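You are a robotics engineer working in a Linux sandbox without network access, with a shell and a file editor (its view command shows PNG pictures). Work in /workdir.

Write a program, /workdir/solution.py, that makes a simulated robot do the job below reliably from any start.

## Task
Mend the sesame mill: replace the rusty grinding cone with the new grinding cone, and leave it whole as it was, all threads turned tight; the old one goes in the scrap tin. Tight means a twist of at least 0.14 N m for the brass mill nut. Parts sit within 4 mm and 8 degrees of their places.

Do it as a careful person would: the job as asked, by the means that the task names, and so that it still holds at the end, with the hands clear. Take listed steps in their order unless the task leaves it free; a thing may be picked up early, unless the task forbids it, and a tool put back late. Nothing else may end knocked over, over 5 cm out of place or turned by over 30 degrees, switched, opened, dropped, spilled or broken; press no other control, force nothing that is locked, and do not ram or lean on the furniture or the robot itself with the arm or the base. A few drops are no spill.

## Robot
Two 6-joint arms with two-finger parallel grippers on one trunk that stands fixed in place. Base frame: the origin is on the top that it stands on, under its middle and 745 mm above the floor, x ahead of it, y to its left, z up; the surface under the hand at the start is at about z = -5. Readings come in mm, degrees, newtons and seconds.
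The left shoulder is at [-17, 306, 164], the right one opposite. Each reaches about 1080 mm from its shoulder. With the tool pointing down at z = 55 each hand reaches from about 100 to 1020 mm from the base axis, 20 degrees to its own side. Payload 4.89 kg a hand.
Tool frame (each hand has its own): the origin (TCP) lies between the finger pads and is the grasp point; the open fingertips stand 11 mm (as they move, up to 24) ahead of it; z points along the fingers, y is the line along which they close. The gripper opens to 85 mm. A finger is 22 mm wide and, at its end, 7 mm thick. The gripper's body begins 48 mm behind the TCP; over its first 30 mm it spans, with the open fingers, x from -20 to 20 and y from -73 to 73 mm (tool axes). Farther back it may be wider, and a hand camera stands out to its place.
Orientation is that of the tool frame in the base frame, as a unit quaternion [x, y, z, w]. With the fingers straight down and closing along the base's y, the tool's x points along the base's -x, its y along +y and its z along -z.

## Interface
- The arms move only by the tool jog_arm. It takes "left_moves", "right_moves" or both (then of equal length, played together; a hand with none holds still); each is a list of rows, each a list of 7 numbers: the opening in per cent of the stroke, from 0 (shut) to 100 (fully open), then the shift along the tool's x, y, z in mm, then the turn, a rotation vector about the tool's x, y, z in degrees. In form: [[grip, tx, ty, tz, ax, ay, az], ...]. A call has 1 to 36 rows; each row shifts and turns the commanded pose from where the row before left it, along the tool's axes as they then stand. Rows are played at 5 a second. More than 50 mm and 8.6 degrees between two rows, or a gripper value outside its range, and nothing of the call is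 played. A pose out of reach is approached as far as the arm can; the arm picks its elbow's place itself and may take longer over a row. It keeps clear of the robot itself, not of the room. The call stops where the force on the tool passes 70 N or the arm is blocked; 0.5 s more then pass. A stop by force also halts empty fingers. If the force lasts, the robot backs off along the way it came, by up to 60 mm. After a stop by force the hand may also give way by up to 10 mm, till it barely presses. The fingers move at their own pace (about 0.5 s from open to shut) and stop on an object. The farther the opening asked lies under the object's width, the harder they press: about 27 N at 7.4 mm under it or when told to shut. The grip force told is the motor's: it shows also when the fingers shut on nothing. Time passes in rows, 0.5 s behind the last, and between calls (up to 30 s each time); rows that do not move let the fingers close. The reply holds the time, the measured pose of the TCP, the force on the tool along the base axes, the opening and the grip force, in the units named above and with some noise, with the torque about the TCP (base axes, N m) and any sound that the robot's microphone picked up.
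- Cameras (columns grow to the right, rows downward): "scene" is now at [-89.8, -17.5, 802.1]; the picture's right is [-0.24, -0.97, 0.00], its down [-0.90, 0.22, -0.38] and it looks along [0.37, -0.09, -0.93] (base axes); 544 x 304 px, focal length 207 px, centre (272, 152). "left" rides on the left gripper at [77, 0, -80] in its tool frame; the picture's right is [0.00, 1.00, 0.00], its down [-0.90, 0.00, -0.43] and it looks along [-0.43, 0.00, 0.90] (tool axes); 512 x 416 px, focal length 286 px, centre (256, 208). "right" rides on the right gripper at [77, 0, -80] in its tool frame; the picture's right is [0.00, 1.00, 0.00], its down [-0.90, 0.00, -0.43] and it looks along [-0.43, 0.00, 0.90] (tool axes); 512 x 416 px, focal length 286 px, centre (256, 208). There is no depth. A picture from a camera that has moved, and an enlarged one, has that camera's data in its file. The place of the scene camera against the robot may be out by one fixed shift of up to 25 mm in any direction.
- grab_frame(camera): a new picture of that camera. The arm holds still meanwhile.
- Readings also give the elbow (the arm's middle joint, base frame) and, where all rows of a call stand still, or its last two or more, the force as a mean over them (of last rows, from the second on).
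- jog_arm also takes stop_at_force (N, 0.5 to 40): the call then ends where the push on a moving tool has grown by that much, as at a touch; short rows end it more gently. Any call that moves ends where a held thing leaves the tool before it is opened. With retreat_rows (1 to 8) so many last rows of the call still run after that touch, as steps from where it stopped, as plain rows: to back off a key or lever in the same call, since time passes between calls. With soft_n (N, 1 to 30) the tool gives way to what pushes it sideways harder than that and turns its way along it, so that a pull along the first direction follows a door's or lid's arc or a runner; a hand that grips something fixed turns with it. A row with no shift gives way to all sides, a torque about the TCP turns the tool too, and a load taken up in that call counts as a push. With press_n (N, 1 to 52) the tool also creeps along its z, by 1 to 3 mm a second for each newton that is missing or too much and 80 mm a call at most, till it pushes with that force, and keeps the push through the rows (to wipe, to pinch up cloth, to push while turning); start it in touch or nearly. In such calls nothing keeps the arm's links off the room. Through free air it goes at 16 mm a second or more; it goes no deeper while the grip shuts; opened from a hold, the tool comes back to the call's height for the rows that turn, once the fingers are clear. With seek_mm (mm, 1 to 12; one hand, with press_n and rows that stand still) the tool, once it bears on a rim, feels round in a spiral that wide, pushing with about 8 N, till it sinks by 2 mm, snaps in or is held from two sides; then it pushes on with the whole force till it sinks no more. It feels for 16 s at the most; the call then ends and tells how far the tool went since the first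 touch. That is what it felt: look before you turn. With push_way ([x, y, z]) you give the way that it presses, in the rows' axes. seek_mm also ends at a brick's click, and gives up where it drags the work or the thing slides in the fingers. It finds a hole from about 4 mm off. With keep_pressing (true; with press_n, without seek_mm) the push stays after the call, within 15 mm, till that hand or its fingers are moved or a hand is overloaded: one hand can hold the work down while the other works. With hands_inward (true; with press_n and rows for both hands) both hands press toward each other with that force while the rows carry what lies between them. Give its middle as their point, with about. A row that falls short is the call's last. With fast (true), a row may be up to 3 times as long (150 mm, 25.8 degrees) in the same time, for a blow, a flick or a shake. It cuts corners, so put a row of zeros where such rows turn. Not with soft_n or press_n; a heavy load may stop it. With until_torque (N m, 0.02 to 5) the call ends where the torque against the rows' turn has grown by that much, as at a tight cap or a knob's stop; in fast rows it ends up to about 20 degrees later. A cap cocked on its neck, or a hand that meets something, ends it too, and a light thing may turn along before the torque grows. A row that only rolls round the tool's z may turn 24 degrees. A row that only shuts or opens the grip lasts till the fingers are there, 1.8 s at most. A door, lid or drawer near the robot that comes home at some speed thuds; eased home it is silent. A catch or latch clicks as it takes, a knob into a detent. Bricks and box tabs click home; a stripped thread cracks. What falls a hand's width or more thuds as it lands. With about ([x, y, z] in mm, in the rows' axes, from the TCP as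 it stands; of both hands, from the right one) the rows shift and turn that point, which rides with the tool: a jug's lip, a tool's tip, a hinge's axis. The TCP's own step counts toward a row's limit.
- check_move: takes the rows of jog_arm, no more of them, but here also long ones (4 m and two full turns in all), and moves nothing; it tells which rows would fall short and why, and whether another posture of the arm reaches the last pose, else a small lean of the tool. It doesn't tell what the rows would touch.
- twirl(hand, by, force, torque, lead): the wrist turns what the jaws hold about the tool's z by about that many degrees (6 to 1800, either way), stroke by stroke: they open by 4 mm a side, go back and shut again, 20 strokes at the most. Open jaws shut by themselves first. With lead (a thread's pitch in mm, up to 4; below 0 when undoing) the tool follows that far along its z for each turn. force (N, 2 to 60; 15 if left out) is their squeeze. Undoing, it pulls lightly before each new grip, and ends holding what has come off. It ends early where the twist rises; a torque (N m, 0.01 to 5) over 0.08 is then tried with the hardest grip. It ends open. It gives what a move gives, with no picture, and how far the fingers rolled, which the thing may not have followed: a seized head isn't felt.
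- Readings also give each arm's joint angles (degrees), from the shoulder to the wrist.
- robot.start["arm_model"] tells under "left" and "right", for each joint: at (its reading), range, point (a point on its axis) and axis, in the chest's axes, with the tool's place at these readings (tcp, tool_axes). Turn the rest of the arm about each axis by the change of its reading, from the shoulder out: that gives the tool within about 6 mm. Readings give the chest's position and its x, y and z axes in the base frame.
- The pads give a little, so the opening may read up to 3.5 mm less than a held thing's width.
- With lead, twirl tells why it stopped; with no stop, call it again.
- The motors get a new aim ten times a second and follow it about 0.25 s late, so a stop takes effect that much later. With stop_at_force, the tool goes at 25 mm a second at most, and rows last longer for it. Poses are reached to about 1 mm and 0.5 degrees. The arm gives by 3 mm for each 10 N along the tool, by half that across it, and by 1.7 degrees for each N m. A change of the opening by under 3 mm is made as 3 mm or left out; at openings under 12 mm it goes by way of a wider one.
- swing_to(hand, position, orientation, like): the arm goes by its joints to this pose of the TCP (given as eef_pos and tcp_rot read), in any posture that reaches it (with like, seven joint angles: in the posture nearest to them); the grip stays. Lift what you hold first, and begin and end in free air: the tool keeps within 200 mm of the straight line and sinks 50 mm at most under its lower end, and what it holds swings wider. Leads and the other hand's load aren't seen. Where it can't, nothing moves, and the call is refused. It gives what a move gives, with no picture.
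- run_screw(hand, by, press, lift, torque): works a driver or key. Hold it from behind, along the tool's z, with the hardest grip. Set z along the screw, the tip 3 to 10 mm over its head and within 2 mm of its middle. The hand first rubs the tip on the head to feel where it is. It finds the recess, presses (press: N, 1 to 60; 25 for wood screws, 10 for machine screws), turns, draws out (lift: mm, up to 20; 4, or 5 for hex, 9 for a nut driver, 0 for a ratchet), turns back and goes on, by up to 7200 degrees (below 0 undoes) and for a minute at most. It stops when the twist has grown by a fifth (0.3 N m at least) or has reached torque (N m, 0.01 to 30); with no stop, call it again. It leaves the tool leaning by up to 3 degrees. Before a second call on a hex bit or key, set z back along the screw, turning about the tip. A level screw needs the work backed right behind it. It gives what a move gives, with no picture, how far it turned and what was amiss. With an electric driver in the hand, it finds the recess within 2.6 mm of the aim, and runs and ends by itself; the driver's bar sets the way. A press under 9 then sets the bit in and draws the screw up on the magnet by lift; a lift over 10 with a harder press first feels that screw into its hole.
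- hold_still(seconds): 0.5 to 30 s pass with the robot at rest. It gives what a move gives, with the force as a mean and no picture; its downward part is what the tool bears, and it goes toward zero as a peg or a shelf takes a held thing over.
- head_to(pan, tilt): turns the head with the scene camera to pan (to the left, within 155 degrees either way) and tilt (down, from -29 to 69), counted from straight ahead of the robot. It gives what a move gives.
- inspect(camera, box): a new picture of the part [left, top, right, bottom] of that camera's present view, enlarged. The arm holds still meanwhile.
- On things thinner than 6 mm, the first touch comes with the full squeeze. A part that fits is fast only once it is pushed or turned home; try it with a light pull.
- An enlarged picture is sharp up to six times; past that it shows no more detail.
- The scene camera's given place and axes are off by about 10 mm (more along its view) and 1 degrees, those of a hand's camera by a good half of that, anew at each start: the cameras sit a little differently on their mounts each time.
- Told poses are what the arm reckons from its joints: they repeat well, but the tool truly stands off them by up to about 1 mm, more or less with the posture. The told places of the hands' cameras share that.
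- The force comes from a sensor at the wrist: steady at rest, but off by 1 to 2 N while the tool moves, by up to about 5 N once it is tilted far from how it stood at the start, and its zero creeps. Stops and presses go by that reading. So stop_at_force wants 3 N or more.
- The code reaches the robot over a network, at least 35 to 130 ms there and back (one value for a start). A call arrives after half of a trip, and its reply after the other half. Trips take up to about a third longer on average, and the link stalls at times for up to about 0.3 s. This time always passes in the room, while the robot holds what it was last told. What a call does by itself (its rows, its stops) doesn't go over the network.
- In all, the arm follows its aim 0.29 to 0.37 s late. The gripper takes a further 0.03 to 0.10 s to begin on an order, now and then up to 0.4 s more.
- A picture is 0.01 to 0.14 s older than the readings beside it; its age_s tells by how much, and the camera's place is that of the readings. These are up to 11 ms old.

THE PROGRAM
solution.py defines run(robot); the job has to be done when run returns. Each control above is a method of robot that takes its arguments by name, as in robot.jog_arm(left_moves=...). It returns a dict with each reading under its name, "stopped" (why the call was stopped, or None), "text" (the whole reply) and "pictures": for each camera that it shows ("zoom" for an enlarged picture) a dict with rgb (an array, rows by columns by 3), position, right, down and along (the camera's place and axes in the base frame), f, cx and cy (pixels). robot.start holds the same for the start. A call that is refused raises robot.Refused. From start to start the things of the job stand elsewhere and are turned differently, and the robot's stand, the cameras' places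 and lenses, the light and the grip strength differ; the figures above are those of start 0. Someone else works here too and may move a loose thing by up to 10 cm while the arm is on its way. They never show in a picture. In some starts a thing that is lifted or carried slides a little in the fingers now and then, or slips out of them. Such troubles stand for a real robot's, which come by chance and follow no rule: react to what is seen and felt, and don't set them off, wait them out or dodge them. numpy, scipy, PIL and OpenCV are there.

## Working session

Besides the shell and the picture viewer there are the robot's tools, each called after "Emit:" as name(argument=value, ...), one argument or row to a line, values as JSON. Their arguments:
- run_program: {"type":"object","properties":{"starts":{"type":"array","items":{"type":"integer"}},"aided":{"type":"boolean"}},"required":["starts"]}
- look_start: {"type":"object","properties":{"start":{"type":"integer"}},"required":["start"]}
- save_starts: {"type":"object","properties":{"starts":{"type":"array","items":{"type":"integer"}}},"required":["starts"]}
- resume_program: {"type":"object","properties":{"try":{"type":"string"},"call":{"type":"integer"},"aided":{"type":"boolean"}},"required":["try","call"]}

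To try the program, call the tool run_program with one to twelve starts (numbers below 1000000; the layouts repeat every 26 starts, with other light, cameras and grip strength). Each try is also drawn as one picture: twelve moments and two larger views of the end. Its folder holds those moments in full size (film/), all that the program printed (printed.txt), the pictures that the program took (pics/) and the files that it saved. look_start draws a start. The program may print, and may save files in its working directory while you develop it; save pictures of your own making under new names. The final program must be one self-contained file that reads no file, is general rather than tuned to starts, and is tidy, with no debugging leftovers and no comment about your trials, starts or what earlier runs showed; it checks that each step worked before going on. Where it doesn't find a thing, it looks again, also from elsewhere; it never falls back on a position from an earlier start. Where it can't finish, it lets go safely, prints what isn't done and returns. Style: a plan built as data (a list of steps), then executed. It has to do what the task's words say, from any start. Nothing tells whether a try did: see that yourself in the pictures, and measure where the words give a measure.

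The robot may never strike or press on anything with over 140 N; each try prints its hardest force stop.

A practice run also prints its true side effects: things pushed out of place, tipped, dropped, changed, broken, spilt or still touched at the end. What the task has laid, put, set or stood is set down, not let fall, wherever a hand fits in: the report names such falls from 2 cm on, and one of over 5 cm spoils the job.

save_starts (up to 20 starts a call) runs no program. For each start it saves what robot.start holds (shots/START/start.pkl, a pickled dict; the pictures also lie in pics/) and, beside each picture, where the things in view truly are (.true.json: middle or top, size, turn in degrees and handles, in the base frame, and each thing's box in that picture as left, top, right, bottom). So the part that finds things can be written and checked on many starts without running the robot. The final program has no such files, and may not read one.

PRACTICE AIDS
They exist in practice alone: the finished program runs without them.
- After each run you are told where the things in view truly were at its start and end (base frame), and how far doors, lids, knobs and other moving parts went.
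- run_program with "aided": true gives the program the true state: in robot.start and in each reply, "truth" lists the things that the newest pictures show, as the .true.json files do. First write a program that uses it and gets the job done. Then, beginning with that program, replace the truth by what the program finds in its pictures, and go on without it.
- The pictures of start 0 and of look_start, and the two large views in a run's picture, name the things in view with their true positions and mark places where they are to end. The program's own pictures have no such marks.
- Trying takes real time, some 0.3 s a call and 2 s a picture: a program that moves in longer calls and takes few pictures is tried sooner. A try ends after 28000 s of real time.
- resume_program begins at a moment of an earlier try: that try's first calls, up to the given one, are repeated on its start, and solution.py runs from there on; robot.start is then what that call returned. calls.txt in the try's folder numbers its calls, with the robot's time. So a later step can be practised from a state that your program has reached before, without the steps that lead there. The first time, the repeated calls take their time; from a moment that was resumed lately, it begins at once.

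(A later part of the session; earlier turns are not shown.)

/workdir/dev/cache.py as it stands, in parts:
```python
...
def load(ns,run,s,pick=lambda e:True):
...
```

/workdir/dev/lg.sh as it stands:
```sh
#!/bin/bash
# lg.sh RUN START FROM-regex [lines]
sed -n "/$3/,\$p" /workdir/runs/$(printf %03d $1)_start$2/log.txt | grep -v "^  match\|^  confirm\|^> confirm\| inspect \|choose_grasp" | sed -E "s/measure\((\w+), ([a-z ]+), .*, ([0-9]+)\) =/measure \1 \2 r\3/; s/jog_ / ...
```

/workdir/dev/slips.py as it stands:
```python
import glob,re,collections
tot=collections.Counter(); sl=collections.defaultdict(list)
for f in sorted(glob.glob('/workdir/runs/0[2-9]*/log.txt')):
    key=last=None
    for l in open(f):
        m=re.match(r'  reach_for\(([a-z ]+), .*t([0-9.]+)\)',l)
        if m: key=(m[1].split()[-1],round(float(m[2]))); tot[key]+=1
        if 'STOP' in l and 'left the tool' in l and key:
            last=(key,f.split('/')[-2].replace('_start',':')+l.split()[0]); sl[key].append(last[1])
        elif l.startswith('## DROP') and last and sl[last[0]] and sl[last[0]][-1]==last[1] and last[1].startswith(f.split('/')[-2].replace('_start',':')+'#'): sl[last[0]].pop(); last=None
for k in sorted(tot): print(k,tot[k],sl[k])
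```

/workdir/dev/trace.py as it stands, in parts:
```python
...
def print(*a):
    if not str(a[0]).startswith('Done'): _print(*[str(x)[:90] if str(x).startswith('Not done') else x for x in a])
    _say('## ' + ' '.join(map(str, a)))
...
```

Emit:
run_program(
  starts=[231,232,233,234,235,236,237,238,239,240,241,251],
  aided=true,
)

```text
start 231: the program ran to its end; ended at 994 s after 484 calls; force stops 0; side effects: none; picture: runs/038_start231/film.png
truly, at the start (base frame, mm): sesame mill middle [185.0, 116.0, 91.0], turned -156.0 degrees; new grinding cone middle [204.0, -74.0, 42.0], turned -92.0 degrees; mill crank middle [145.0, 99.0, 180.0], turned -156.0 degrees; brass mill nut middle [185.0, 116.0, 184.0], turned -156.0 degrees; rusty grinding cone middle [185.0, 116.0, 125.0], turned -156.0 degrees; scrap tin top [79.0, -206.0, -4.0], turned -118.0 degrees; sesame mill leaflet middle [504.0, 324.0, 124.0], turned -103.0 degrees
truly, at the end (base frame, mm): sesame mill middle [185.0, 116.0, 91.0], turned -156.0 degrees; new grinding cone middle [185.0, 116.0, 125.0], turned -156.0 degrees; mill crank middle [145.0, 98.0, 179.0], turned -156.0 degrees; brass mill nut middle [185.0, 116.0, 184.0], turned 45.0 degrees; rusty grinding cone middle [79.0, -219.0, 46.0], turned -179.0 degrees; scrap tin top [79.0, -206.0, -4.0], turned -118.0 degrees; scrap tin middle [79.0, -206.0, 7.0], turned -118.0 degrees
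Setback: stopped in row 4 (left hand): the held thing left the tool; the commanded pose is now the measured one.
Setback: stopped in row 5 (left hand): the held thing left the tool; the commanded pose is now the measured one.
Setback: stopped in row 4 (left hand): the held thing left the tool; the commanded pose is now the measured one.
Setback: the left hand fell short of its goal.
The nut is tight: 0.23 N m.
calls 484 cpu 254

start 232: the program ran to its end; ended at 605 s after 322 calls; force stops 0; side effects: none; picture: runs/038_start232/film.png
truly, at the start (base frame, mm): sesame mill middle [200.0, 24.0, 97.0], turned -99.0 degrees; new grinding cone middle [353.0, -165.0, 47.0], turned 79.0 degrees; mill crank middle [193.0, -19.0, 185.0], turned -99.0 degrees; brass mill nut middle [200.0, 24.0, 189.0], turned -99.0 degrees; rusty grinding cone middle [200.0, 24.0, 130.0], turned -99.0 degrees; scrap tin top [54.0, -221.0, 1.0], turned -80.0 degrees; shed crock middle [572.0, -458.0, 73.0], turned -87.0 degrees
truly, at the end (base frame, mm): sesame mill middle [200.0, 25.0, 97.0], turned -98.0 degrees; new grinding cone middle [200.0, 24.0, 130.0], turned 82.0 degrees; mill crank middle [194.0, -19.0, 185.0], turned -98.0 degrees; brass mill nut middle [200.0, 25.0, 189.0], turned -85.0 degrees; rusty grinding cone middle [60.0, -232.0, 51.0], turned -110.0 degrees; scrap tin top [54.0, -221.0, 1.0], turned -80.0 degrees; scrap tin middle [54.0, -221.0, 12.0], turned -80.0 degrees
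The nut is tight: 0.22 N m.
calls 322 cpu 108

start 233: the program ran to its end; ended at 607 s after 326 calls; force stops 0; side effects: none; picture: runs/038_start233/film.png
truly, at the start (base frame, mm): sesame mill middle [176.0, 100.0, 95.0], turned -154.0 degrees; new grinding cone middle [313.0, -91.0, 46.0], turned -122.0 degrees; mill crank middle [137.0, 81.0, 183.0], turned -154.0 degrees; brass mill nut middle [176.0, 100.0, 188.0], turned -154.0 degrees; rusty grinding cone middle [176.0, 100.0, 129.0], turned -154.0 degrees; scrap tin top [163.0, -219.0, 0.0], turned -86.0 degrees; sesame mill leaflet middle [504.0, 274.0, 128.0], turned -91.0 degrees
truly, at the end (base frame, mm): sesame mill middle [177.0, 100.0, 95.0], turned -154.0 degrees; new grinding cone middle [176.0, 100.0, 129.0], turned -154.0 degrees; mill crank middle [137.0, 81.0, 183.0], turned -154.0 degrees; brass mill nut middle [177.0, 100.0, 188.0], turned -150.0 degrees; rusty grinding cone middle [170.0, -230.0, 50.0], turned -176.0 degrees; scrap tin top [163.0, -219.0, 0.0], turned -86.0 degrees; scrap tin middle [163.0, -219.0, 11.0], turned -86.0 degrees
The nut is tight: 0.22 N m.
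calls 326 cpu 106

start 234: the program ran to its end; ended at 648 s after 359 calls; force stops 0; side effects: none; picture: runs/038_start234/film.png
truly, at the start (base frame, mm): sesame mill middle [238.0, -258.0, 90.0], turned 89.0 degrees; new grinding cone middle [17.0, -183.0, 40.0], turned -70.0 degrees; mill crank middle [240.0, -215.0, 178.0], turned 89.0 degrees; brass mill nut middle [238.0, -258.0, 182.0], turned 89.0 degrees; rusty grinding cone middle [238.0, -258.0, 124.0], turned 89.0 degrees; scrap tin top [290.0, 25.0, -6.0], turned 53.0 degrees; scrap tin middle [290.0, 25.0, 5.0], turned 53.0 degrees
truly, at the end (base frame, mm): sesame mill middle [238.0, -259.0, 90.0], turned 89.0 degrees; new grinding cone middle [238.0, -258.0, 124.0], turned -91.0 degrees; mill crank middle [239.0, -215.0, 178.0], turned 89.0 degrees; brass mill nut middle [238.0, -259.0, 182.0], turned 83.0 degrees; rusty grinding cone middle [301.0, 32.0, 44.0], turned 114.0 degrees; scrap tin top [290.0, 25.0, -6.0], turned 53.0 degrees; scrap tin middle [290.0, 25.0, 5.0], turned 53.0 degrees
The nut is tight: 0.23 N m.
calls 359 cpu 107

start 235: the program ran to its end; ended at 656 s after 370 calls; force stops 0; side effects: none; picture: runs/038_start235/film.png
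truly, at the start (base frame, mm): sesame mill middle [243.0, 110.0, 91.0], turned -32.0 degrees; new grinding cone middle [273.0, -101.0, 41.0], turned 35.0 degrees; mill crank middle [280.0, 87.0, 179.0], turned -32.0 degrees; brass mill nut middle [243.0, 110.0, 183.0], turned -32.0 degrees; rusty grinding cone middle [244.0, 110.0, 124.0], turned -32.0 degrees; scrap tin top [25.0, -173.0, -5.0], turned -93.0 degrees; sesame mill leaflet middle [486.0, 325.0, 124.0], turned -93.0 degrees
truly, at the end (base frame, mm): sesame mill middle [243.0, 110.0, 91.0], turned -32.0 degrees; new grinding cone middle [243.0, 110.0, 124.0], turned 58.0 degrees; mill crank middle [281.0, 87.0, 179.0], turned -32.0 degrees; brass mill nut middle [243.0, 110.0, 183.0], turned -32.0 degrees; rusty grinding cone middle [31.0, -161.0, 45.0], turned -63.0 degrees; scrap tin top [25.0, -173.0, -5.0], turned -93.0 degrees; scrap tin middle [25.0, -173.0, 6.0], turned -93.0 degrees
Setback: the fingers did not close on the nut as they should.
The nut is tight: 0.44 N m.
calls 370 cpu 124

start 236: the program ran to its end; ended at 632 s after 342 calls; force stops 0; side effects: none; picture: runs/038_start236/film.png
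truly, at the start (base frame, mm): sesame mill middle [159.0, 80.0, 92.0], turned -110.0 degrees; new grinding cone middle [292.0, -113.0, 42.0], turned 59.0 degrees; mill crank middle [144.0, 39.0, 180.0], turned -110.0 degrees; brass mill nut middle [159.0, 80.0, 184.0], turned -110.0 degrees; rusty grinding cone middle [159.0, 80.0, 125.0], turned -110.0 degrees; scrap tin top [73.0, -162.0, -4.0], turned -119.0 degrees; sesame mill leaflet middle [480.0, 145.0, 125.0], turned -94.0 degrees
truly, at the end (base frame, mm): sesame mill middle [159.0, 81.0, 92.0], turned -110.0 degrees; new grinding cone middle [160.0, 80.0, 125.0], turned 71.0 degrees; mill crank middle [145.0, 39.0, 180.0], turned -109.0 degrees; brass mill nut middle [159.0, 81.0, 184.0], turned -121.0 degrees; rusty grinding cone middle [70.0, -174.0, 46.0], turned -149.0 degrees; scrap tin top [73.0, -162.0, -4.0], turned -119.0 degrees; scrap tin middle [73.0, -162.0, 7.0], turned -119.0 degrees
The nut is tight: 0.25 N m.
calls 342 cpu 99

start 237: the program ran to its end; ended at 621 s after 344 calls; force stops 0; side effects: none; picture: runs/038_start237/film.png
truly, at the start (base frame, mm): sesame mill middle [180.0, -116.0, 90.0], turned 131.0 degrees; new grinding cone middle [158.0, 108.0, 40.0], turned -138.0 degrees; mill crank middle [152.0, -83.0, 178.0], turned 131.0 degrees; brass mill nut middle [180.0, -116.0, 182.0], turned 131.0 degrees; rusty grinding cone middle [180.0, -116.0, 123.0], turned 131.0 degrees; scrap tin top [234.0, 286.0, -6.0], turned 78.0 degrees
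truly, at the end (base frame, mm): sesame mill middle [180.0, -116.0, 90.0], turned 131.0 degrees; new grinding cone middle [180.0, -116.0, 124.0], turned -140.0 degrees; mill crank middle [152.0, -83.0, 178.0], turned 130.0 degrees; brass mill nut middle [180.0, -116.0, 182.0], turned 135.0 degrees; rusty grinding cone middle [236.0, 273.0, 44.0], turned 138.0 degrees; scrap tin top [234.0, 286.0, -6.0], turned 78.0 degrees; scrap tin middle [234.0, 286.0, 5.0], turned 78.0 degrees
The nut is tight: 0.22 N m.
calls 344 cpu 102

start 238: the program ran to its end; ended at 610 s after 315 calls; force stops 0; side effects: none; picture: runs/038_start238/film.png
truly, at the start (base frame, mm): sesame mill middle [278.0, 78.0, 98.0], turned -74.0 degrees; new grinding cone middle [272.0, -105.0, 48.0], turned -3.0 degrees; mill crank middle [290.0, 36.0, 186.0], turned -74.0 degrees; brass mill nut middle [278.0, 78.0, 190.0], turned -74.0 degrees; rusty grinding cone middle [278.0, 78.0, 131.0], turned -74.0 degrees; scrap tin top [61.0, -162.0, 2.0], turned -103.0 degrees; sesame mill leaflet middle [485.0, 443.0, 131.0], turned -78.0 degrees; shed crock middle [492.0, -458.0, 74.0], turned -97.0 degrees
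truly, at the end (base frame, mm): sesame mill middle [278.0, 78.0, 98.0], turned -74.0 degrees; new grinding cone middle [278.0, 78.0, 131.0], turned 17.0 degrees; mill crank middle [291.0, 36.0, 186.0], turned -73.0 degrees; brass mill nut middle [278.0, 78.0, 190.0], turned -44.0 degrees; rusty grinding cone middle [63.0, -175.0, 52.0], turned -102.0 degrees; scrap tin top [61.0, -162.0, 2.0], turned -103.0 degrees; scrap tin middle [61.0, -162.0, 13.0], turned -103.0 degrees
The nut is tight: 0.23 N m.
calls 315 cpu 122

start 239: the program ran to its end; ended at 613 s after 324 calls; force stops 0; side effects: none; picture: runs/038_start239/film.png
truly, at the start (base frame, mm): sesame mill middle [206.0, 41.0, 96.0], turned -72.0 degrees; new grinding cone middle [351.0, -100.0, 47.0], turned -176.0 degrees; mill crank middle [220.0, 0.0, 185.0], turned -72.0 degrees; brass mill nut middle [206.0, 41.0, 189.0], turned -72.0 degrees; rusty grinding cone middle [206.0, 41.0, 130.0], turned -72.0 degrees; scrap tin top [132.0, -185.0, 1.0], turned -102.0 degrees; sesame mill leaflet middle [450.0, 271.0, 130.0], turned -94.0 degrees
truly, at the end (base frame, mm): sesame mill middle [206.0, 41.0, 96.0], turned -72.0 degrees; new grinding cone middle [207.0, 41.0, 130.0], turned -162.0 degrees; mill crank middle [221.0, 0.0, 185.0], turned -72.0 degrees; brass mill nut middle [206.0, 41.0, 189.0], turned -47.0 degrees; rusty grinding cone middle [134.0, -198.0, 51.0], turned -102.0 degrees; scrap tin top [132.0, -185.0, 1.0], turned -102.0 degrees; scrap tin middle [132.0, -185.0, 12.0], turned -102.0 degrees
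The nut is tight: 0.24 N m.
calls 324 cpu 107

start 240: the program ran to its end; ended at 641 s after 323 calls; force stops 0; side effects: none; picture: runs/038_start240/film.png
truly, at the start (base frame, mm): sesame mill middle [187.0, 80.0, 98.0], turned -163.0 degrees; new grinding cone middle [309.0, -111.0, 48.0], turned 102.0 degrees; mill crank middle [145.0, 67.0, 186.0], turned -163.0 degrees; brass mill nut middle [187.0, 80.0, 190.0], turned -163.0 degrees; rusty grinding cone middle [187.0, 80.0, 132.0], turned -163.0 degrees; scrap tin top [120.0, -186.0, 2.0], turned -53.0 degrees; sesame mill leaflet middle [454.0, 200.0, 131.0], turned -104.0 degrees; shed crock middle [542.0, -497.0, 74.0], turned -90.0 degrees
truly, at the end (base frame, mm): sesame mill middle [187.0, 80.0, 98.0], turned -163.0 degrees; new grinding cone middle [187.0, 79.0, 132.0], turned 107.0 degrees; mill crank middle [145.0, 66.0, 186.0], turned -163.0 degrees; brass mill nut middle [187.0, 80.0, 190.0], turned -163.0 degrees; rusty grinding cone middle [130.0, -192.0, 52.0], turned -173.0 degrees; scrap tin top [120.0, -186.0, 2.0], turned -53.0 degrees; scrap tin middle [120.0, -186.0, 13.0], turned -53.0 degrees
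The nut is tight: 0.23 N m.
calls 323 cpu 115

start 241: the program ran to its end; ended at 1312 s after 528 calls; force stops 0; side effects: none; picture: runs/038_start241/film.png
truly, at the start (base frame, mm): sesame mill middle [206.0, 224.0, 95.0], turned -145.0 degrees; new grinding cone middle [191.0, -120.0, 45.0], turned 10.0 degrees; mill crank middle [171.0, 199.0, 183.0], turned -145.0 degrees; brass mill nut middle [206.0, 224.0, 187.0], turned -145.0 degrees; rusty grinding cone middle [206.0, 224.0, 129.0], turned -145.0 degrees; scrap tin top [48.0, -158.0, -1.0], turned -64.0 degrees; sesame mill leaflet middle [444.0, 243.0, 128.0], turned -95.0 degrees
truly, at the end (base frame, mm): sesame mill middle [206.0, 224.0, 95.0], turned -145.0 degrees; new grinding cone middle [206.0, 224.0, 128.0], turned 34.0 degrees; mill crank middle [170.0, 199.0, 183.0], turned -146.0 degrees; brass mill nut middle [206.0, 224.0, 187.0], turned -167.0 degrees; rusty grinding cone middle [48.0, -145.0, 49.0], turned -153.0 degrees; scrap tin top [48.0, -158.0, -1.0], turned -64.0 degrees; scrap tin middle [48.0, -158.0, 10.0], turned -64.0 degrees
Setback: stopped in row 8 (right hand): the held thing left the tool; the commanded pose is now the measured one.
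Setback: the fingers did not close on the crank as they should.
Setback: the hand has no room to take the crank.
Setback: the hand has no room to look at the mill.
Setback: the fingers did not close on the crank as they should.
Setback: stopped in row 4 (right hand): the held thing left the tool; the commanded pose is now the measured one.
The nut is tight: 0.24 N m.
calls 528 cpu 616

start 251: the program ran to its end; ended at 900 s after 445 calls; force stops 0; side effects: none; picture: runs/038_start251/film.png
truly, at the start (base frame, mm): sesame mill middle [261.0, 112.0, 98.0], turned -19.0 degrees; new grinding cone middle [168.0, -29.0, 48.0], turned -76.0 degrees; mill crank middle [295.0, 84.0, 186.0], turned -39.0 degrees; brass mill nut middle [261.0, 112.0, 190.0], turned -19.0 degrees; rusty grinding cone middle [262.0, 112.0, 131.0], turned -39.0 degrees; scrap tin top [150.0, -190.0, 2.0], turned -107.0 degrees; sesame mill leaflet middle [474.0, 255.0, 131.0], turned -91.0 degrees
truly, at the end (base frame, mm): sesame mill middle [261.0, 112.0, 98.0], turned -19.0 degrees; new grinding cone middle [261.0, 112.0, 132.0], turned -19.0 degrees; mill crank middle [303.0, 99.0, 186.0], turned -19.0 degrees; brass mill nut middle [261.0, 112.0, 190.0], turned -157.0 degrees; rusty grinding cone middle [151.0, -203.0, 52.0], turned -76.0 degrees; scrap tin top [150.0, -190.0, 2.0], turned -107.0 degrees; scrap tin middle [150.0, -190.0, 13.0], turned -107.0 degrees
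Setback: stopped in row 4 (left hand): the held thing left the tool; the commanded pose is now the measured one.
Setback: the left hand fell short of its goal.
Setback: the nut is not yet as it should be on the mill.
Setback: the left arm cannot get out of the way.
Setback: the fingers did not close on the nut as they should.
The nut is tight: 0.23 N m.
calls 445 cpu 188
```

```bash
cd /workdir && grep -c "leant" runs/038*/log.txt | grep -v ":0"; python dev/slips.py | grep 038; dev/lg.sh 38 235 "^> tighten" 200 150 | tail -17 | head -10; for s in 231 251; do grep -B4 "fell short" runs/038_start$s/log.txt | cut -c1-520; done
```

```text
runs/038_start234/log.txt:2
('cone', 180) 86 ['037:225#283', '038:231#194']
('crank', 180) 112 ['038:241#192']
('nut', 180) 147 ['038:231#93', '038:231#316', '038:241#422', '038:251#226']
> reach_for(nut, on the mill)
  choose_grasp(nut, on the mill) = [(0.27 -13.92 -8.22 y90.0 t60.0) ..4]
> travel((317.56 -226.78 54.88 y64.6 t119.6), [(344.28 -162.57 15.35 y64.6 t119.6)])
     #321 t628.9 jog_ l26 g52  [317.3, -224.5, 59.6] F[-0.6, 0.3, -0.8] M[0.03, -0.04, -0.01] w44.8 f0.1 r-28.2  ["left hand out of reach, approached as far as the arm can: row 25 (row 25: the arm would meet the robot's body; short by 6.0 mm and 2.0 degrees)"]
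## Setback: the left hand fell short of its goal.
> reach_for(nut, on the mill)
  choose_grasp(nut, on the mill) = [(7.10 -11.97 -8.21 y120.0 t60.0) ..4]
> travel((319.73 -257.13 62.44 y61.9 t119.9), [(350.59 -195.00 22.59 y61.9 t119.9)])
     #231 t443.9 jog_ l17 g52  [320.9, -252.2, 92.9] F[-0.9, 0.8, 2.3] M[-0.28, 0.01, -0.19] w43.7 f0.0 r-24.8  ["left hand out of reach, approached as far as the arm can: row 15 (row 15: the arm would meet the robot's body; short by 15.0 mm and 5.0 degrees)"]
## Setback: the left hand fell short of its goal.
```

```bash
cd /workdir && sed -n '/left the tool/,$p' runs/038_start241/log.txt | grep "## \|choose_grasp\|let_go\|STOP\|TRUE mill crank\|'stop_at_force': 6\|calibrate" | cut -c1-150 | sed 's/  */ /g' | head -50; echo; sed -n '/left the tool/,$p' runs/038_start251/log.txt | grep "## \|choose_grasp\|let_go\|STOP\|TRUE brass\|'stop_at_force': 6\|calibrate\|measure_hold" | cut -c1-130 | sed 's/  */ /g' | uniq -w 36 | head -70
```

```text
 #192 t363.4 jog_ r14 g0 [303.6, 43.3, 193.0] F[1.6, -0.8, -0.6] M[0.14, 0.24, 0.01] w0.0 f30.3 r-136.5 STOP stopped in row 8 (right hand): the h
 TRUE mill crank ([344.0, 28.0, 19.0], 116.0, 54)
## Setback: stopped in row 8 (right hand): the held thing left the tool; the commanded pose is now the measured one.
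 choose_grasp(crank, on the mill) = [(88.00 -18.00 42.00 y90.0 t90.0) ..4]
 choose_grasp(crank, on the mill) = [(87.90 -13.12 34.29 y90.0 t90.0) ..4]
## Setback: the fingers did not close on the crank as they should.
 choose_grasp(crank, on the mill) = [(87.90 17.15 21.51 y-90.0 t75.0) ..4]
## Setback: the hand has no room to take the crank.
## Setback: the hand has no room to look at the mill.
 #295 t790.8 jog_ r4 g0 {'stop_at_force': 6} [318.5, -36.9, 27.1] F[2.1, 0.0, -0.8] M[0.09, 0.31, 0.1] w0.0 f34.7 r-45.1 
 TRUE mill crank ([313.0, 17.0, 19.0], 79.0, 53)
 TRUE mill crank ([312.0, 17.0, 19.0], 79.0, 53)
 choose_grasp(crank, on the mill) = [(87.61 15.34 34.87 y-90.0 t90.0) ..4]
 choose_grasp(crank, on the mill) = [(87.77 13.76 34.60 y-90.0 t90.0) ..4]
## Setback: the fingers did not close on the crank as they should.
 choose_grasp(crank, on the mill) = [(88.00 18.00 26.00 y-90.0 t90.0) ..4]
 choose_grasp(crank, on the mill) = [(87.65 19.47 21.69 y-90.0 t75.0) ..4]
 TRUE mill crank ([316.0, 16.0, 17.0], 80.0, 62)
 TRUE mill crank ([317.0, 16.0, 17.0], 80.0, 63)
 TRUE mill crank ([317.0, 16.0, 63.0], 80.0, 63)
 TRUE mill crank ([453.0, -119.0, 63.0], 0.0, 83)
 TRUE mill crank ([454.0, -120.0, 65.0], 0.0, 87)
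 TRUE mill crank ([454.0, -120.0, 23.0], 0.0, 87)
 TRUE mill crank ([454.0, -120.0, 22.0], 0.0, 87)
 TRUE mill crank ([454.0, -120.0, 18.0], 0.0, 87)
 TRUE mill crank ([454.0, -120.0, 16.0], 0.0, 87)
 TRUE mill crank ([454.0, -120.0, 14.0], 0.0, 87)
 TRUE mill crank ([454.0, -120.0, 12.0], 0.0, 87)
 TRUE mill crank ([454.0, -120.0, 12.0], 0.0, 88)
> let_go()
 TRUE mill crank ([455.0, -118.0, 11.0], 0.0, 83)
 choose_grasp(crank, on the mill) = [(87.22 17.31 43.13 y90.0 t135.0) ..4]
 choose_grasp(crank, on the mill) = [(86.96 17.97 43.48 y90.0 t135.0) ..4]
 TRUE mill crank ([453.0, -117.0, 11.0], 0.0, 84)
 TRUE mill crank ([453.0, -117.0, 56.0], 0.0, 83)
 TRUE mill crank ([368.0, -106.0, 106.0], -150.0, 3)
 TRUE mill crank ([368.0, -106.0, 61.0], -150.0, 3)
 TRUE mill crank ([368.0, -108.0, 62.0], -149.0, 1)
 TRUE mill crank ([369.0, -108.0, 21.0], -149.0, 1)
 TRUE mill crank ([370.0, -107.0, 18.0], -149.0, 1)
> let_go()
 TRUE mill crank ([370.0, -108.0, 17.0], -149.0, 0)
 choose_grasp(crank, on the mill) = [(-0.05 -0.00 26.53 y-0.0 t180.0) ..4]
 choose_grasp(crank, on the mill) = [(0.00 -0.00 26.53 y-0.0 t180.0) ..4]
 TRUE mill crank ([369.0, -108.0, 17.0], -149.0, 0)
 TRUE mill crank ([369.0, -108.0, 63.0], -149.0, 0)
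 TRUE mill crank ([171.0, 199.0, 258.0], -144.0, 3)
 TRUE mill crank ([172.0, 198.0, 258.0], -144.0, 3)
 TRUE mill crank ([171.0, 199.0, 258.0], -144.0, 3)
 TRUE mill crank ([178.0, 240.0, 268.0], -144.0, 3)

 #226 t428.4 jog_ l4 g0 [329.8, -219.8, 69.4] F[0.2, 0.0, 0.7] M[0.01, 0.02, 0.0] w0.0 f23.3 r6.1 STOP stopped in row 4 (left
 TRUE brass mill nut ([357.0, -183.0, 6.0], -42.0, 180)
## Setback: stopped in row 4 (left hand): the held thing left the tool; the commanded pose is now the measured one.
 choose_grasp(nut, on the mill) = [(7.10 -11.97 -8.21 y120.0 t60.0) ..4]
## Setback: the left hand fell short of its goal.
 choose_grasp(nut, on the mill) = [(0.09 0.08 -10.75 y60.0 t0.0) ..4]
 TRUE brass mill nut ([357.0, -182.0, 52.0], -42.0, 180)
 measure_hold() = True hold [ 0.52 0.12 10.73] rv [-0.03 0.47]
 TRUE brass mill nut ([391.0, -86.0, 52.0], -49.0, 180)
 measure_hold() = True hold [ 0.33 -0.21 10.75] rv [0. 0.47]
 TRUE brass mill nut ([391.0, -86.0, 51.0], -49.0, 180)
 TRUE brass mill nut ([391.0, -85.0, 11.0], -49.0, 180)
> let_go()
 choose_grasp(nut, on the mill) = [(6.97 -12.04 -8.13 y120.0 t60.0) ..4]
 TRUE brass mill nut ([391.0, -85.0, 52.0], -49.0, 180)
 measure_hold() = True hold [ 0.61 -0.23 16.28] rv [-49.52 0.48]
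 TRUE brass mill nut ([352.0, -260.0, 59.0], 119.0, 90)
 measure_hold() = True hold [ 0.36 -0.26 16.15] rv [-49.66 0.8 ]
 TRUE brass mill nut ([353.0, -261.0, 18.0], 119.0, 90)
> let_go()
 TRUE brass mill nut ([351.0, -257.0, 12.0], 119.0, 90)
 choose_grasp(nut, on the mill) = [(0.05 -14.13 24.13 y90.0 t120.0) ..4]
 TRUE brass mill nut ([350.0, -257.0, 12.0], 119.0, 90)
 measure_hold() = True hold [-11.46 -0.23 12.21] rv [57.29 0.03]
 TRUE brass mill nut ([326.0, -182.0, 58.0], -30.0, 89)
 measure_hold() = True hold [-11.44 -0.02 12.32] rv [57.29 0. ]
 TRUE brass mill nut ([326.0, -182.0, 58.0], -30.0, 90)
> let_go()
 choose_grasp(nut, on the mill) = [(-0.08 -14.31 24.13 y90.0 t120.0) ..4]
 TRUE brass mill nut ([326.0, -182.0, 58.0], -30.0, 90)
 measure_hold() = True hold [-13.77 -0.01 23.72] rv [49.5 -0.01]
 TRUE brass mill nut ([390.0, -84.0, 51.0], 173.0, 0)
 measure_hold() = True hold [-13.88 -0.38 24.05] rv [49.59 0.53]
 TRUE brass mill nut ([390.0, -85.0, 51.0], 173.0, 0)
> let_go()
 TRUE brass mill nut ([390.0, -85.0, 6.0], 173.0, 0)
## Setback: the nut is not yet as it should be on the mill.
## Setback: the left arm cannot get out of the way.
 choose_grasp(nut, on the mill) = [(0.02 -0.01 26.78 y30.0 t180.0) ..4]
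 TRUE brass mill nut ([448.0, -37.0, 6.0], -178.0, 0)
## Setback: the fingers did not close on the nut as they should.
 choose_grasp(nut, on the mill) = [(-3.00 -5.20 28.97 y60.0 t150.0) ..4]
 TRUE brass mill nut ([448.0, -37.0, 6.0], -179.0, 0)
 measure_hold() = True hold [-9.41 -0.3 27.36] rv [30.32 0.26]
 TRUE brass mill nut ([330.0, -175.0, 50.0], -175.0, 2)
 measure_hold() = True hold [-8.08 -0.16 26.99] rv [28.12 0.07]
 TRUE brass mill nut ([330.0, -174.0, 50.0], -175.0, 2)
 TRUE brass mill nut ([330.0, -176.0, 49.0], -175.0, 1)
> let_go()
 choose_grasp(nut, on the mill) = [(0.00 0.00 26.71 y60.0 t180.0) ..4]
 TRUE brass mill nut ([331.0, -176.0, 6.0], -175.0, 0)
 TRUE brass mill nut ([330.0, -176.0, 52.0], -176.0, 0)
 measure_hold() = True hold [-0.59 -0.23 26.72] rv [0.07 0.04]
 TRUE brass mill nut ([262.0, 112.0, 250.0], -162.0, 0)
 measure_hold() = True hold [-0.84 -0.1 27.01] rv [0.12 0.2 ]
 TRUE brass mill nut ([261.0, 112.0, 210.0], -162.0, 0)
> let_go()
## Done: set the nut on the spindle.
 choose_grasp(nut, on the mill) = [(0.00 -0.00 26.71 y60.0 t180.0) ..4]
 TRUE brass mill nut ([261.0, 112.0, 197.0], -98.0, 0)
 #425 t872.4 jog_ l36 g0 {'until_torque': 0.1} [261.5, 112.4, 211.4] F[-0.1, 0.4, 1.7] M[-0.05, 0.0, -0.11] w30.0 f29.4 r74.8 
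 TRUE brass mill nut ([261.0, 112.0, 190.0], -143.0, 0)
## The nut is tight: 0.23 N m.
## Done: turn the nut tight.
## Done: see that the rusty cone is still in the scrap tin.
## Done: take the hand away.
## calls 445 cpu 188
```

```bash
cd /workdir && grep -B16 "The nut is tight" runs/038_start235/log.txt | grep " #" | cut -c1-170 | head -8; grep "leant" runs/038_start234/log.txt | sed 's/F\[.*r-\?[0-9.]* //' | cut -c1-300; grep -h "The nut is tight" runs/03*/log.txt | sort | uniq -c
```

```text
     #359 t638.2 jog_ l1 g0  [244.5, 109.6, 203.5] F[0.6, 0.3, 0.7] M[-0.09, 0.06, 0.13] w28.2 f32.3 r29.4  
     #360 t639.5 jog_ l3 g0  [244.5, 109.6, 203.5] F[0.7, 0.4, 0.7] M[-0.09, 0.07, 0.11] w28.2 f31.7 r29.3  
     #361 t640.4 jog_ l1 g0  [244.6, 109.5, 203.5] F[0.7, -0.5, 0.6] M[-0.02, 0.08, 0.48] w27.5 f32.0 r27.2  
     #362 t641.6 jog_ l3 g0  [244.6, 109.5, 203.5] F[0.9, -0.5, 0.4] M[-0.03, 0.07, 0.46] w28.2 f31.9 r27.1  
     #363 t642.9 jog_ l2 g54  [244.7, 110.5, 203.5] F[0.4, 0.7, 1.0] M[-0.11, 0.03, -0.01] w46.1 f0.0 r26.0  
     #364 t644.4 jog_ l4 g54  [243.5, 110.0, 283.5] F[0.1, 0.0, 0.1] M[-0.01, 0.02, -0.01] w46.1 f0.1 r26.2  
     #365 inspect {'camera': 'left', 'box': [116, 17, 395, 244]} 
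     #366 inspect {'camera': 'left', 'box': [203, 154, 289, 223]} 
     #21 t39.7 jog_ l17 g100  [180.7, -237.6, 263.0] arm leant on something, up to 6 N']
     #33 t66.0 jog_ l7 g100  [15.7, -178.1, 300.2] arm leant on something, up to 6 N']
     18 ## The nut is tight: 0.22 N m.
     21 ## The nut is tight: 0.23 N m.
      7 ## The nut is tight: 0.24 N m.
      4 ## The nut is tight: 0.25 N m.
      2 ## The nut is tight: 0.26 N m.
      1 ## The nut is tight: 0.28 N m.
      1 ## The nut is tight: 0.44 N m.
```

```bash
cd /workdir && for s in 235 236 240; do grep -B34 "The nut is tight" runs/038_start$s/log.txt | grep " #.*jog" | sed -E 's/.*(#[0-9]+) .*jog_ ([lr][0-9]+ g[0-9]+).*M\[[^,]*,[^,]*, ([^]]*)\] (w[0-9.]+) f[0-9.]+ (r[-0-9.]+).*/\2 \3 \5/' | tr '\n' '|'; echo; done; grep -h "heard\|crack" runs/038_start235/log.txt | cut -c1-300 | tail -3
```

```text
l3 g0 0.23 r51.9|l1 g0 0.25 r49.5|l3 g0 0.2 r49.5|l1 g0 0.2 r46.8|l3 g0 0.16 r46.8|l1 g0 0.15 r44.3|l3 g0 0.13 r44.3|l1 g0 0.12 r41.8|l3 g0 0.1 r41.7|l1 g0 0.05 r39.2|l3 g0 0.03 r39.2|l1 g0 0.03 r36.6|l3 g0 0.02 r36.6|l1 g0 -0.03 r33.7|l3 g0 -0.05 r33.7|l1 g0 -0.1 r31.3|l3 g0 -0.11 r31.3|l1 g0 0.13 r29.4|l3 g0 0.11 r29.3|l1 g0 0.48 r27.2|l3 g0 0.46 r27.1|l2 g54 -0.01 r26.0|l4 g54 -0.01 r26.2|
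l3 g0 0.11 r57.4|l1 g0 0.13 r54.8|l3 g0 0.12 r54.8|l1 g0 0.16 r52.5|l3 g0 0.16 r52.4|l1 g0 0.17 r50.0|l3 g0 0.14 r50.0|l1 g0 0.21 r47.3|l3 g0 0.21 r47.2|l1 g0 0.24 r45.1|l3 g0 0.18 r45.1|l1 g0 0.25 r42.3|l3 g0 0.25 r42.3|l2 g54 0.0 r41.8|l4 g54 -0.03 r41.8|
l14 g48 0.01 r155.1|l1 g48 0.01 r155.0|l3 g48 0.0 r155.0|l2 g0 0.01 r155.0|l36 g0 -0.14 r51.4|l3 g0 -0.14 r51.6|l1 g0 0.15 r49.9|l3 g0 0.15 r49.8|l1 g0 0.19 r47.2|l3 g0 0.18 r47.1|l1 g0 0.21 r44.8|l3 g0 0.17 r44.7|l1 g0 0.23 r42.5|l3 g0 0.23 r42.5|l2 g54 0.01 r42.0|l4 g54 -0.01 r42.0|
```

```bash
cd /workdir && cat > dev/tw.py <<'E'
import sys,pickle,glob,numpy as np
from scipy.spatial.transform import Rotation as Ro
def go(d,n=60):
    R=pickle.load(open(d+'/rec.pkl','rb')); k0=max(i for i,r in enumerate(R) if 'until_torque' in r[1]); out=[]
    for i in range(k0-2,len(R)):
        nm,k,rep=R[i]
        if nm!='jog_arm': break
        h='left' if 'left_moves' in k else 'right'; t=rep.get('truth'); T={x['name']:x for x in (t['things'] if isinstance(t,dict) else t or [])}
        if len(k[h+'_moves'])==1: continue
        M=Ro.from_quat(rep[h+'_tcp_rot']).as_matrix(); y=np.degrees(np.arctan2(M[1,0],M[0,0])); ny=T.get('brass mill nut',{}).get('yaw',np.nan); my=T.get('sesame mill',{}).get('yaw',np.nan)
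        out.append('%.2f n%.0f d%.0f w%.1f'%(rep[h+'_moment'][2],(ny-my+180)%360-180,(y-ny+15)%30-15,rep[h+'_grip_width']))
    print(d.split('/')[-1],' | '.join(out))
for a in sys.argv[2:]: go('/workdir/runs/%03d_start%s'%(int(sys.argv[1]),a))
E
python dev/tw.py 38 235 236 240 231 232 233 234 237 238 239 241 251
```

```text
038_start235 0.02 n103 d-14 w41.3 | -0.01 n103 d-14 w30.1 | -0.13 n19 d-14 w30.1 | -0.13 n19 d-13 w30.1 | 0.13 n17 d-13 w30.1 | 0.14 n15 d-14 w30.1 | 0.18 n12 d-13 w30.1 | 0.18 n10 d-14 w30.1 | 0.23 n7 d-13 w30.1 | 0.21 n5 d-14 w30.1 | 0.19 n3 d-14 w30.1 | 0.23 n0 d-14 w30.1 | 0.20 n0 d14 w30.1 | 0.16 n0 d11 w30.1 | 0.13 n0 d9 w29.4 | 0.10 n0 d6 w29.4 | 0.03 n0 d3 w29.1 | 0.02 n0 d1 w29.1 | -0.05 n0 d-2 w28.8 | -0.11 n0 d-4 w28.5 | 0.11 n0 d-6 w28.2 | 0.46 n0 d-8 w28.2 | -0.01 n0 d-9 w46.1 | -0.01 n0 d-9 w46.1
038_start236 0.00 n97 d-4 w40.7 | 0.00 n101 d-8 w27.5 | -0.13 n5 d-7 w27.5 | -0.12 n5 d-7 w27.5 | 0.11 n3 d-7 w27.5 | 0.12 n1 d-7 w27.5 | 0.16 n-1 d-8 w27.5 | 0.14 n-4 d-7 w27.5 | 0.21 n-7 d-7 w27.5 | 0.18 n-9 d-7 w27.5 | 0.25 n-11 d-8 w27.5 | 0.00 n-11 d-8 w46.0 | -0.03 n-11 d-8 w46.0
038_start240 0.00 n108 d12 w41.2 | 0.01 n113 d7 w27.5 | -0.14 n9 d7 w27.5 | -0.14 n9 d8 w27.5 | 0.15 n7 d8 w27.5 | 0.18 n5 d7 w27.5 | 0.17 n2 d8 w27.5 | 0.23 n0 d7 w27.5 | 0.01 n0 d7 w46.1 | -0.01 n0 d7 w46.1
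038_start231 0.01 n-49 d-13 w40.7 | 0.03 n-49 d-13 w30.0 | -0.14 n-150 d-13 w30.0 | -0.14 n-150 d-13 w30.0 | 0.14 n-152 d-13 w30.0 | 0.13 n-154 d-13 w30.0 | 0.21 n-157 d-13 w30.0 | 0.24 n-159 d-13 w30.0 | 0.00 n-159 d-14 w46.0 | -0.01 n-159 d-14 w46.0
038_start232 0.00 n109 d2 w40.8 | 0.00 n109 d2 w30.0 | -0.13 n22 d2 w30.0 | -0.01 n22 d2 w30.0 | 0.14 n20 d2 w30.0 | 0.18 n17 d2 w30.0 | 0.16 n15 d2 w30.0 | 0.22 n12 d2 w30.0 | 0.01 n13 d1 w46.0 | -0.01 n13 d1 w46.0
038_start233 0.02 n125 d-13 w41.1 | 0.02 n125 d-13 w29.9 | -0.15 n18 d-12 w29.9 | -0.14 n18 d-12 w29.9 | 0.14 n16 d-12 w29.9 | 0.19 n14 d-13 w29.9 | 0.18 n11 d-12 w29.9 | 0.23 n9 d-12 w29.9 | 0.22 n7 d-13 w29.9 | 0.24 n4 d-13 w29.9 | 0.02 n4 d-13 w46.1 | -0.01 n4 d-13 w46.1
038_start234 0.03 n90 d1 w40.8 | 0.05 n90 d1 w30.0 | -0.11 n3 d2 w30.0 | -0.11 n3 d2 w30.0 | 0.17 n2 d1 w30.0 | 0.19 n-1 d2 w30.0 | 0.21 n-3 d1 w30.0 | 0.26 n-6 d2 w30.0 | 0.03 n-6 d1 w46.0 | 0.02 n-6 d1 w46.0
038_start237 0.01 n111 d-13 w40.8 | 0.01 n111 d-13 w30.0 | -0.13 n15 d-13 w30.0 | -0.13 n16 d-13 w30.0 | 0.15 n14 d-13 w30.0 | 0.16 n11 d-13 w30.0 | 0.20 n9 d-13 w30.0 | 0.18 n7 d-14 w30.0 | 0.23 n4 d-13 w30.0 | 0.00 n4 d-14 w46.0 | -0.02 n4 d-14 w46.0
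038_start238 -0.01 n144 d-13 w40.8 | 0.00 n144 d-13 w29.9 | -0.10 n41 d-13 w29.9 | -0.11 n41 d-13 w29.9 | 0.13 n40 d-13 w29.9 | 0.16 n37 d-13 w29.9 | 0.17 n35 d-13 w29.9 | 0.19 n32 d-13 w29.9 | 0.22 n30 d-13 w29.9 | 0.00 n30 d-14 w46.0 | 0.00 n30 d-14 w46.0
038_start239 0.00 n130 d-12 w40.9 | 0.00 n130 d-12 w30.1 | -0.14 n37 d-13 w30.1 | -0.14 n37 d-13 w30.1 | 0.14 n35 d-13 w30.1 | 0.17 n33 d-13 w30.1 | 0.19 n30 d-13 w30.1 | 0.21 n28 d-13 w30.1 | 0.24 n25 d-13 w30.1 | 0.01 n25 d-13 w45.9 | -0.04 n25 d-13 w45.9
038_start241 0.02 n67 d-1 w40.8 | 0.03 n74 d-8 w27.6 | -0.12 n-10 d-8 w27.6 | -0.12 n-10 d-8 w27.6 | 0.16 n-12 d-8 w27.6 | 0.18 n-14 d-8 w27.6 | 0.21 n-17 d-8 w27.6 | 0.22 n-19 d-8 w27.6 | 0.26 n-22 d-8 w27.6 | 0.00 n-22 d-8 w46.0 | 0.02 n-22 d-8 w46.0
038_start251 -0.01 n-44 d3 w41.2 | -0.01 n-44 d3 w30.0 | -0.11 n-124 d2 w30.0 | -0.11 n-124 d3 w30.0 | 0.14 n-126 d3 w30.0 | 0.13 n-128 d2 w30.0 | 0.18 n-131 d3 w30.0 | 0.19 n-133 d2 w30.0 | 0.20 n-136 d2 w30.0 | 0.22 n-138 d2 w30.0 | 0.01 n-138 d2 w45.9 | 0.01 n-138 d2 w45.9
```

```bash
cd /workdir && ls && wc -l src/*.py && cat build.py && cat dev/ed.py && grep -n "rests\|CRANK" src/b_models.py | head -30
```

```text
build.py
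dev
pics
runs
shots
solution.py
src
start0
  160 src/a_geom.py
  135 src/b_models.py
  287 src/c_view.py
  179 src/d_arm.py
  203 src/e_world.py
  152 src/f_move.py
  286 src/g_look.py
  613 src/h_steps.py
 2015 total
import glob, re, sys
parts=[]
for f in sorted(glob.glob('/workdir/src/*.py')):
    s=open(f).read()
    s=re.sub(r'^from [a-z]_\w+ import \*\n\n','',s)
    parts.append(s.strip('\n'))
out='\n\n\n'.join(parts)+'\n'
if 'final' not in sys.argv: out+=open('/workdir/dev/trace.py').read()
for extra in sys.argv[1:]:
    if extra.endswith('.py'): out+=open(extra).read()
open('/workdir/solution.py','w').write(out)
compile(out,'solution.py','exec'); print(out.count('\n'),'lines')
def sub(f,a,b):
    f=[p for p in __import__('glob').glob('/workdir/src/*.py')+__import__('glob').glob('/workdir/dev/*.py') if p.split('/')[-1].startswith(f)][0]
    s=open(f).read(); assert s.count(a)==1,(f,s.count(a),a); open(f,'w').write(s.replace(a,b))

def cut(f,a,b,new):
    import glob
    f=glob.glob(f'/workdir/src/{f}*.py')[0]; s=open(f).read(); assert s.count(a)==1,a; i=s.index(a); j=s.index(b,i+1) if b else len(s); open(f,'w').write(s[:i]+new+s[j:])
17:    def __init__(self, shape, bulk, rests):
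18:        self.shape, self.bulk, self.rests = shape, Shape(screens=bulk), rests
27:        """The pose in which it rests on that level with its middle over the spot."""
32:        """All poses in which it rests on that level with the anchor, or else its middle, in line with eye and spot."""
34:                 for tipping, period in self.rests for yaw in np.arange(0, period, step)]
55:    It stands in the first of its rests and lies in the second. The fingers take it at one of its waists, best
59:    def __init__(self, shape, bulk, rests, waists, symmetry, seat, entry):
60:        super().__init__(shape, bulk, rests)
63:        self.yaws = [yaw for yaw in range(-42, 43, 6) if abs(yaw) <= rests[0][1] / 2]
69:                for roll in range(0, self.rests[0][1], 24)]
80:    rests = [(UPRIGHT, 90), *((turn(y=tilt) @ turn(z=roll), 360) for tilt, roll in product((99.5, 72), (22.5, -22.5)))]
83:    return PartKind(shape, bulk, rests, waists, symmetry=90, seat=83.0, entry=115.6)
123:CRANK = PartKind(
134:KINDS = {'mill': MILL, 'scrap tin': TIN, 'leaflet': leaflet_kind(), 'nut': NUT, 'crank': CRANK,
```

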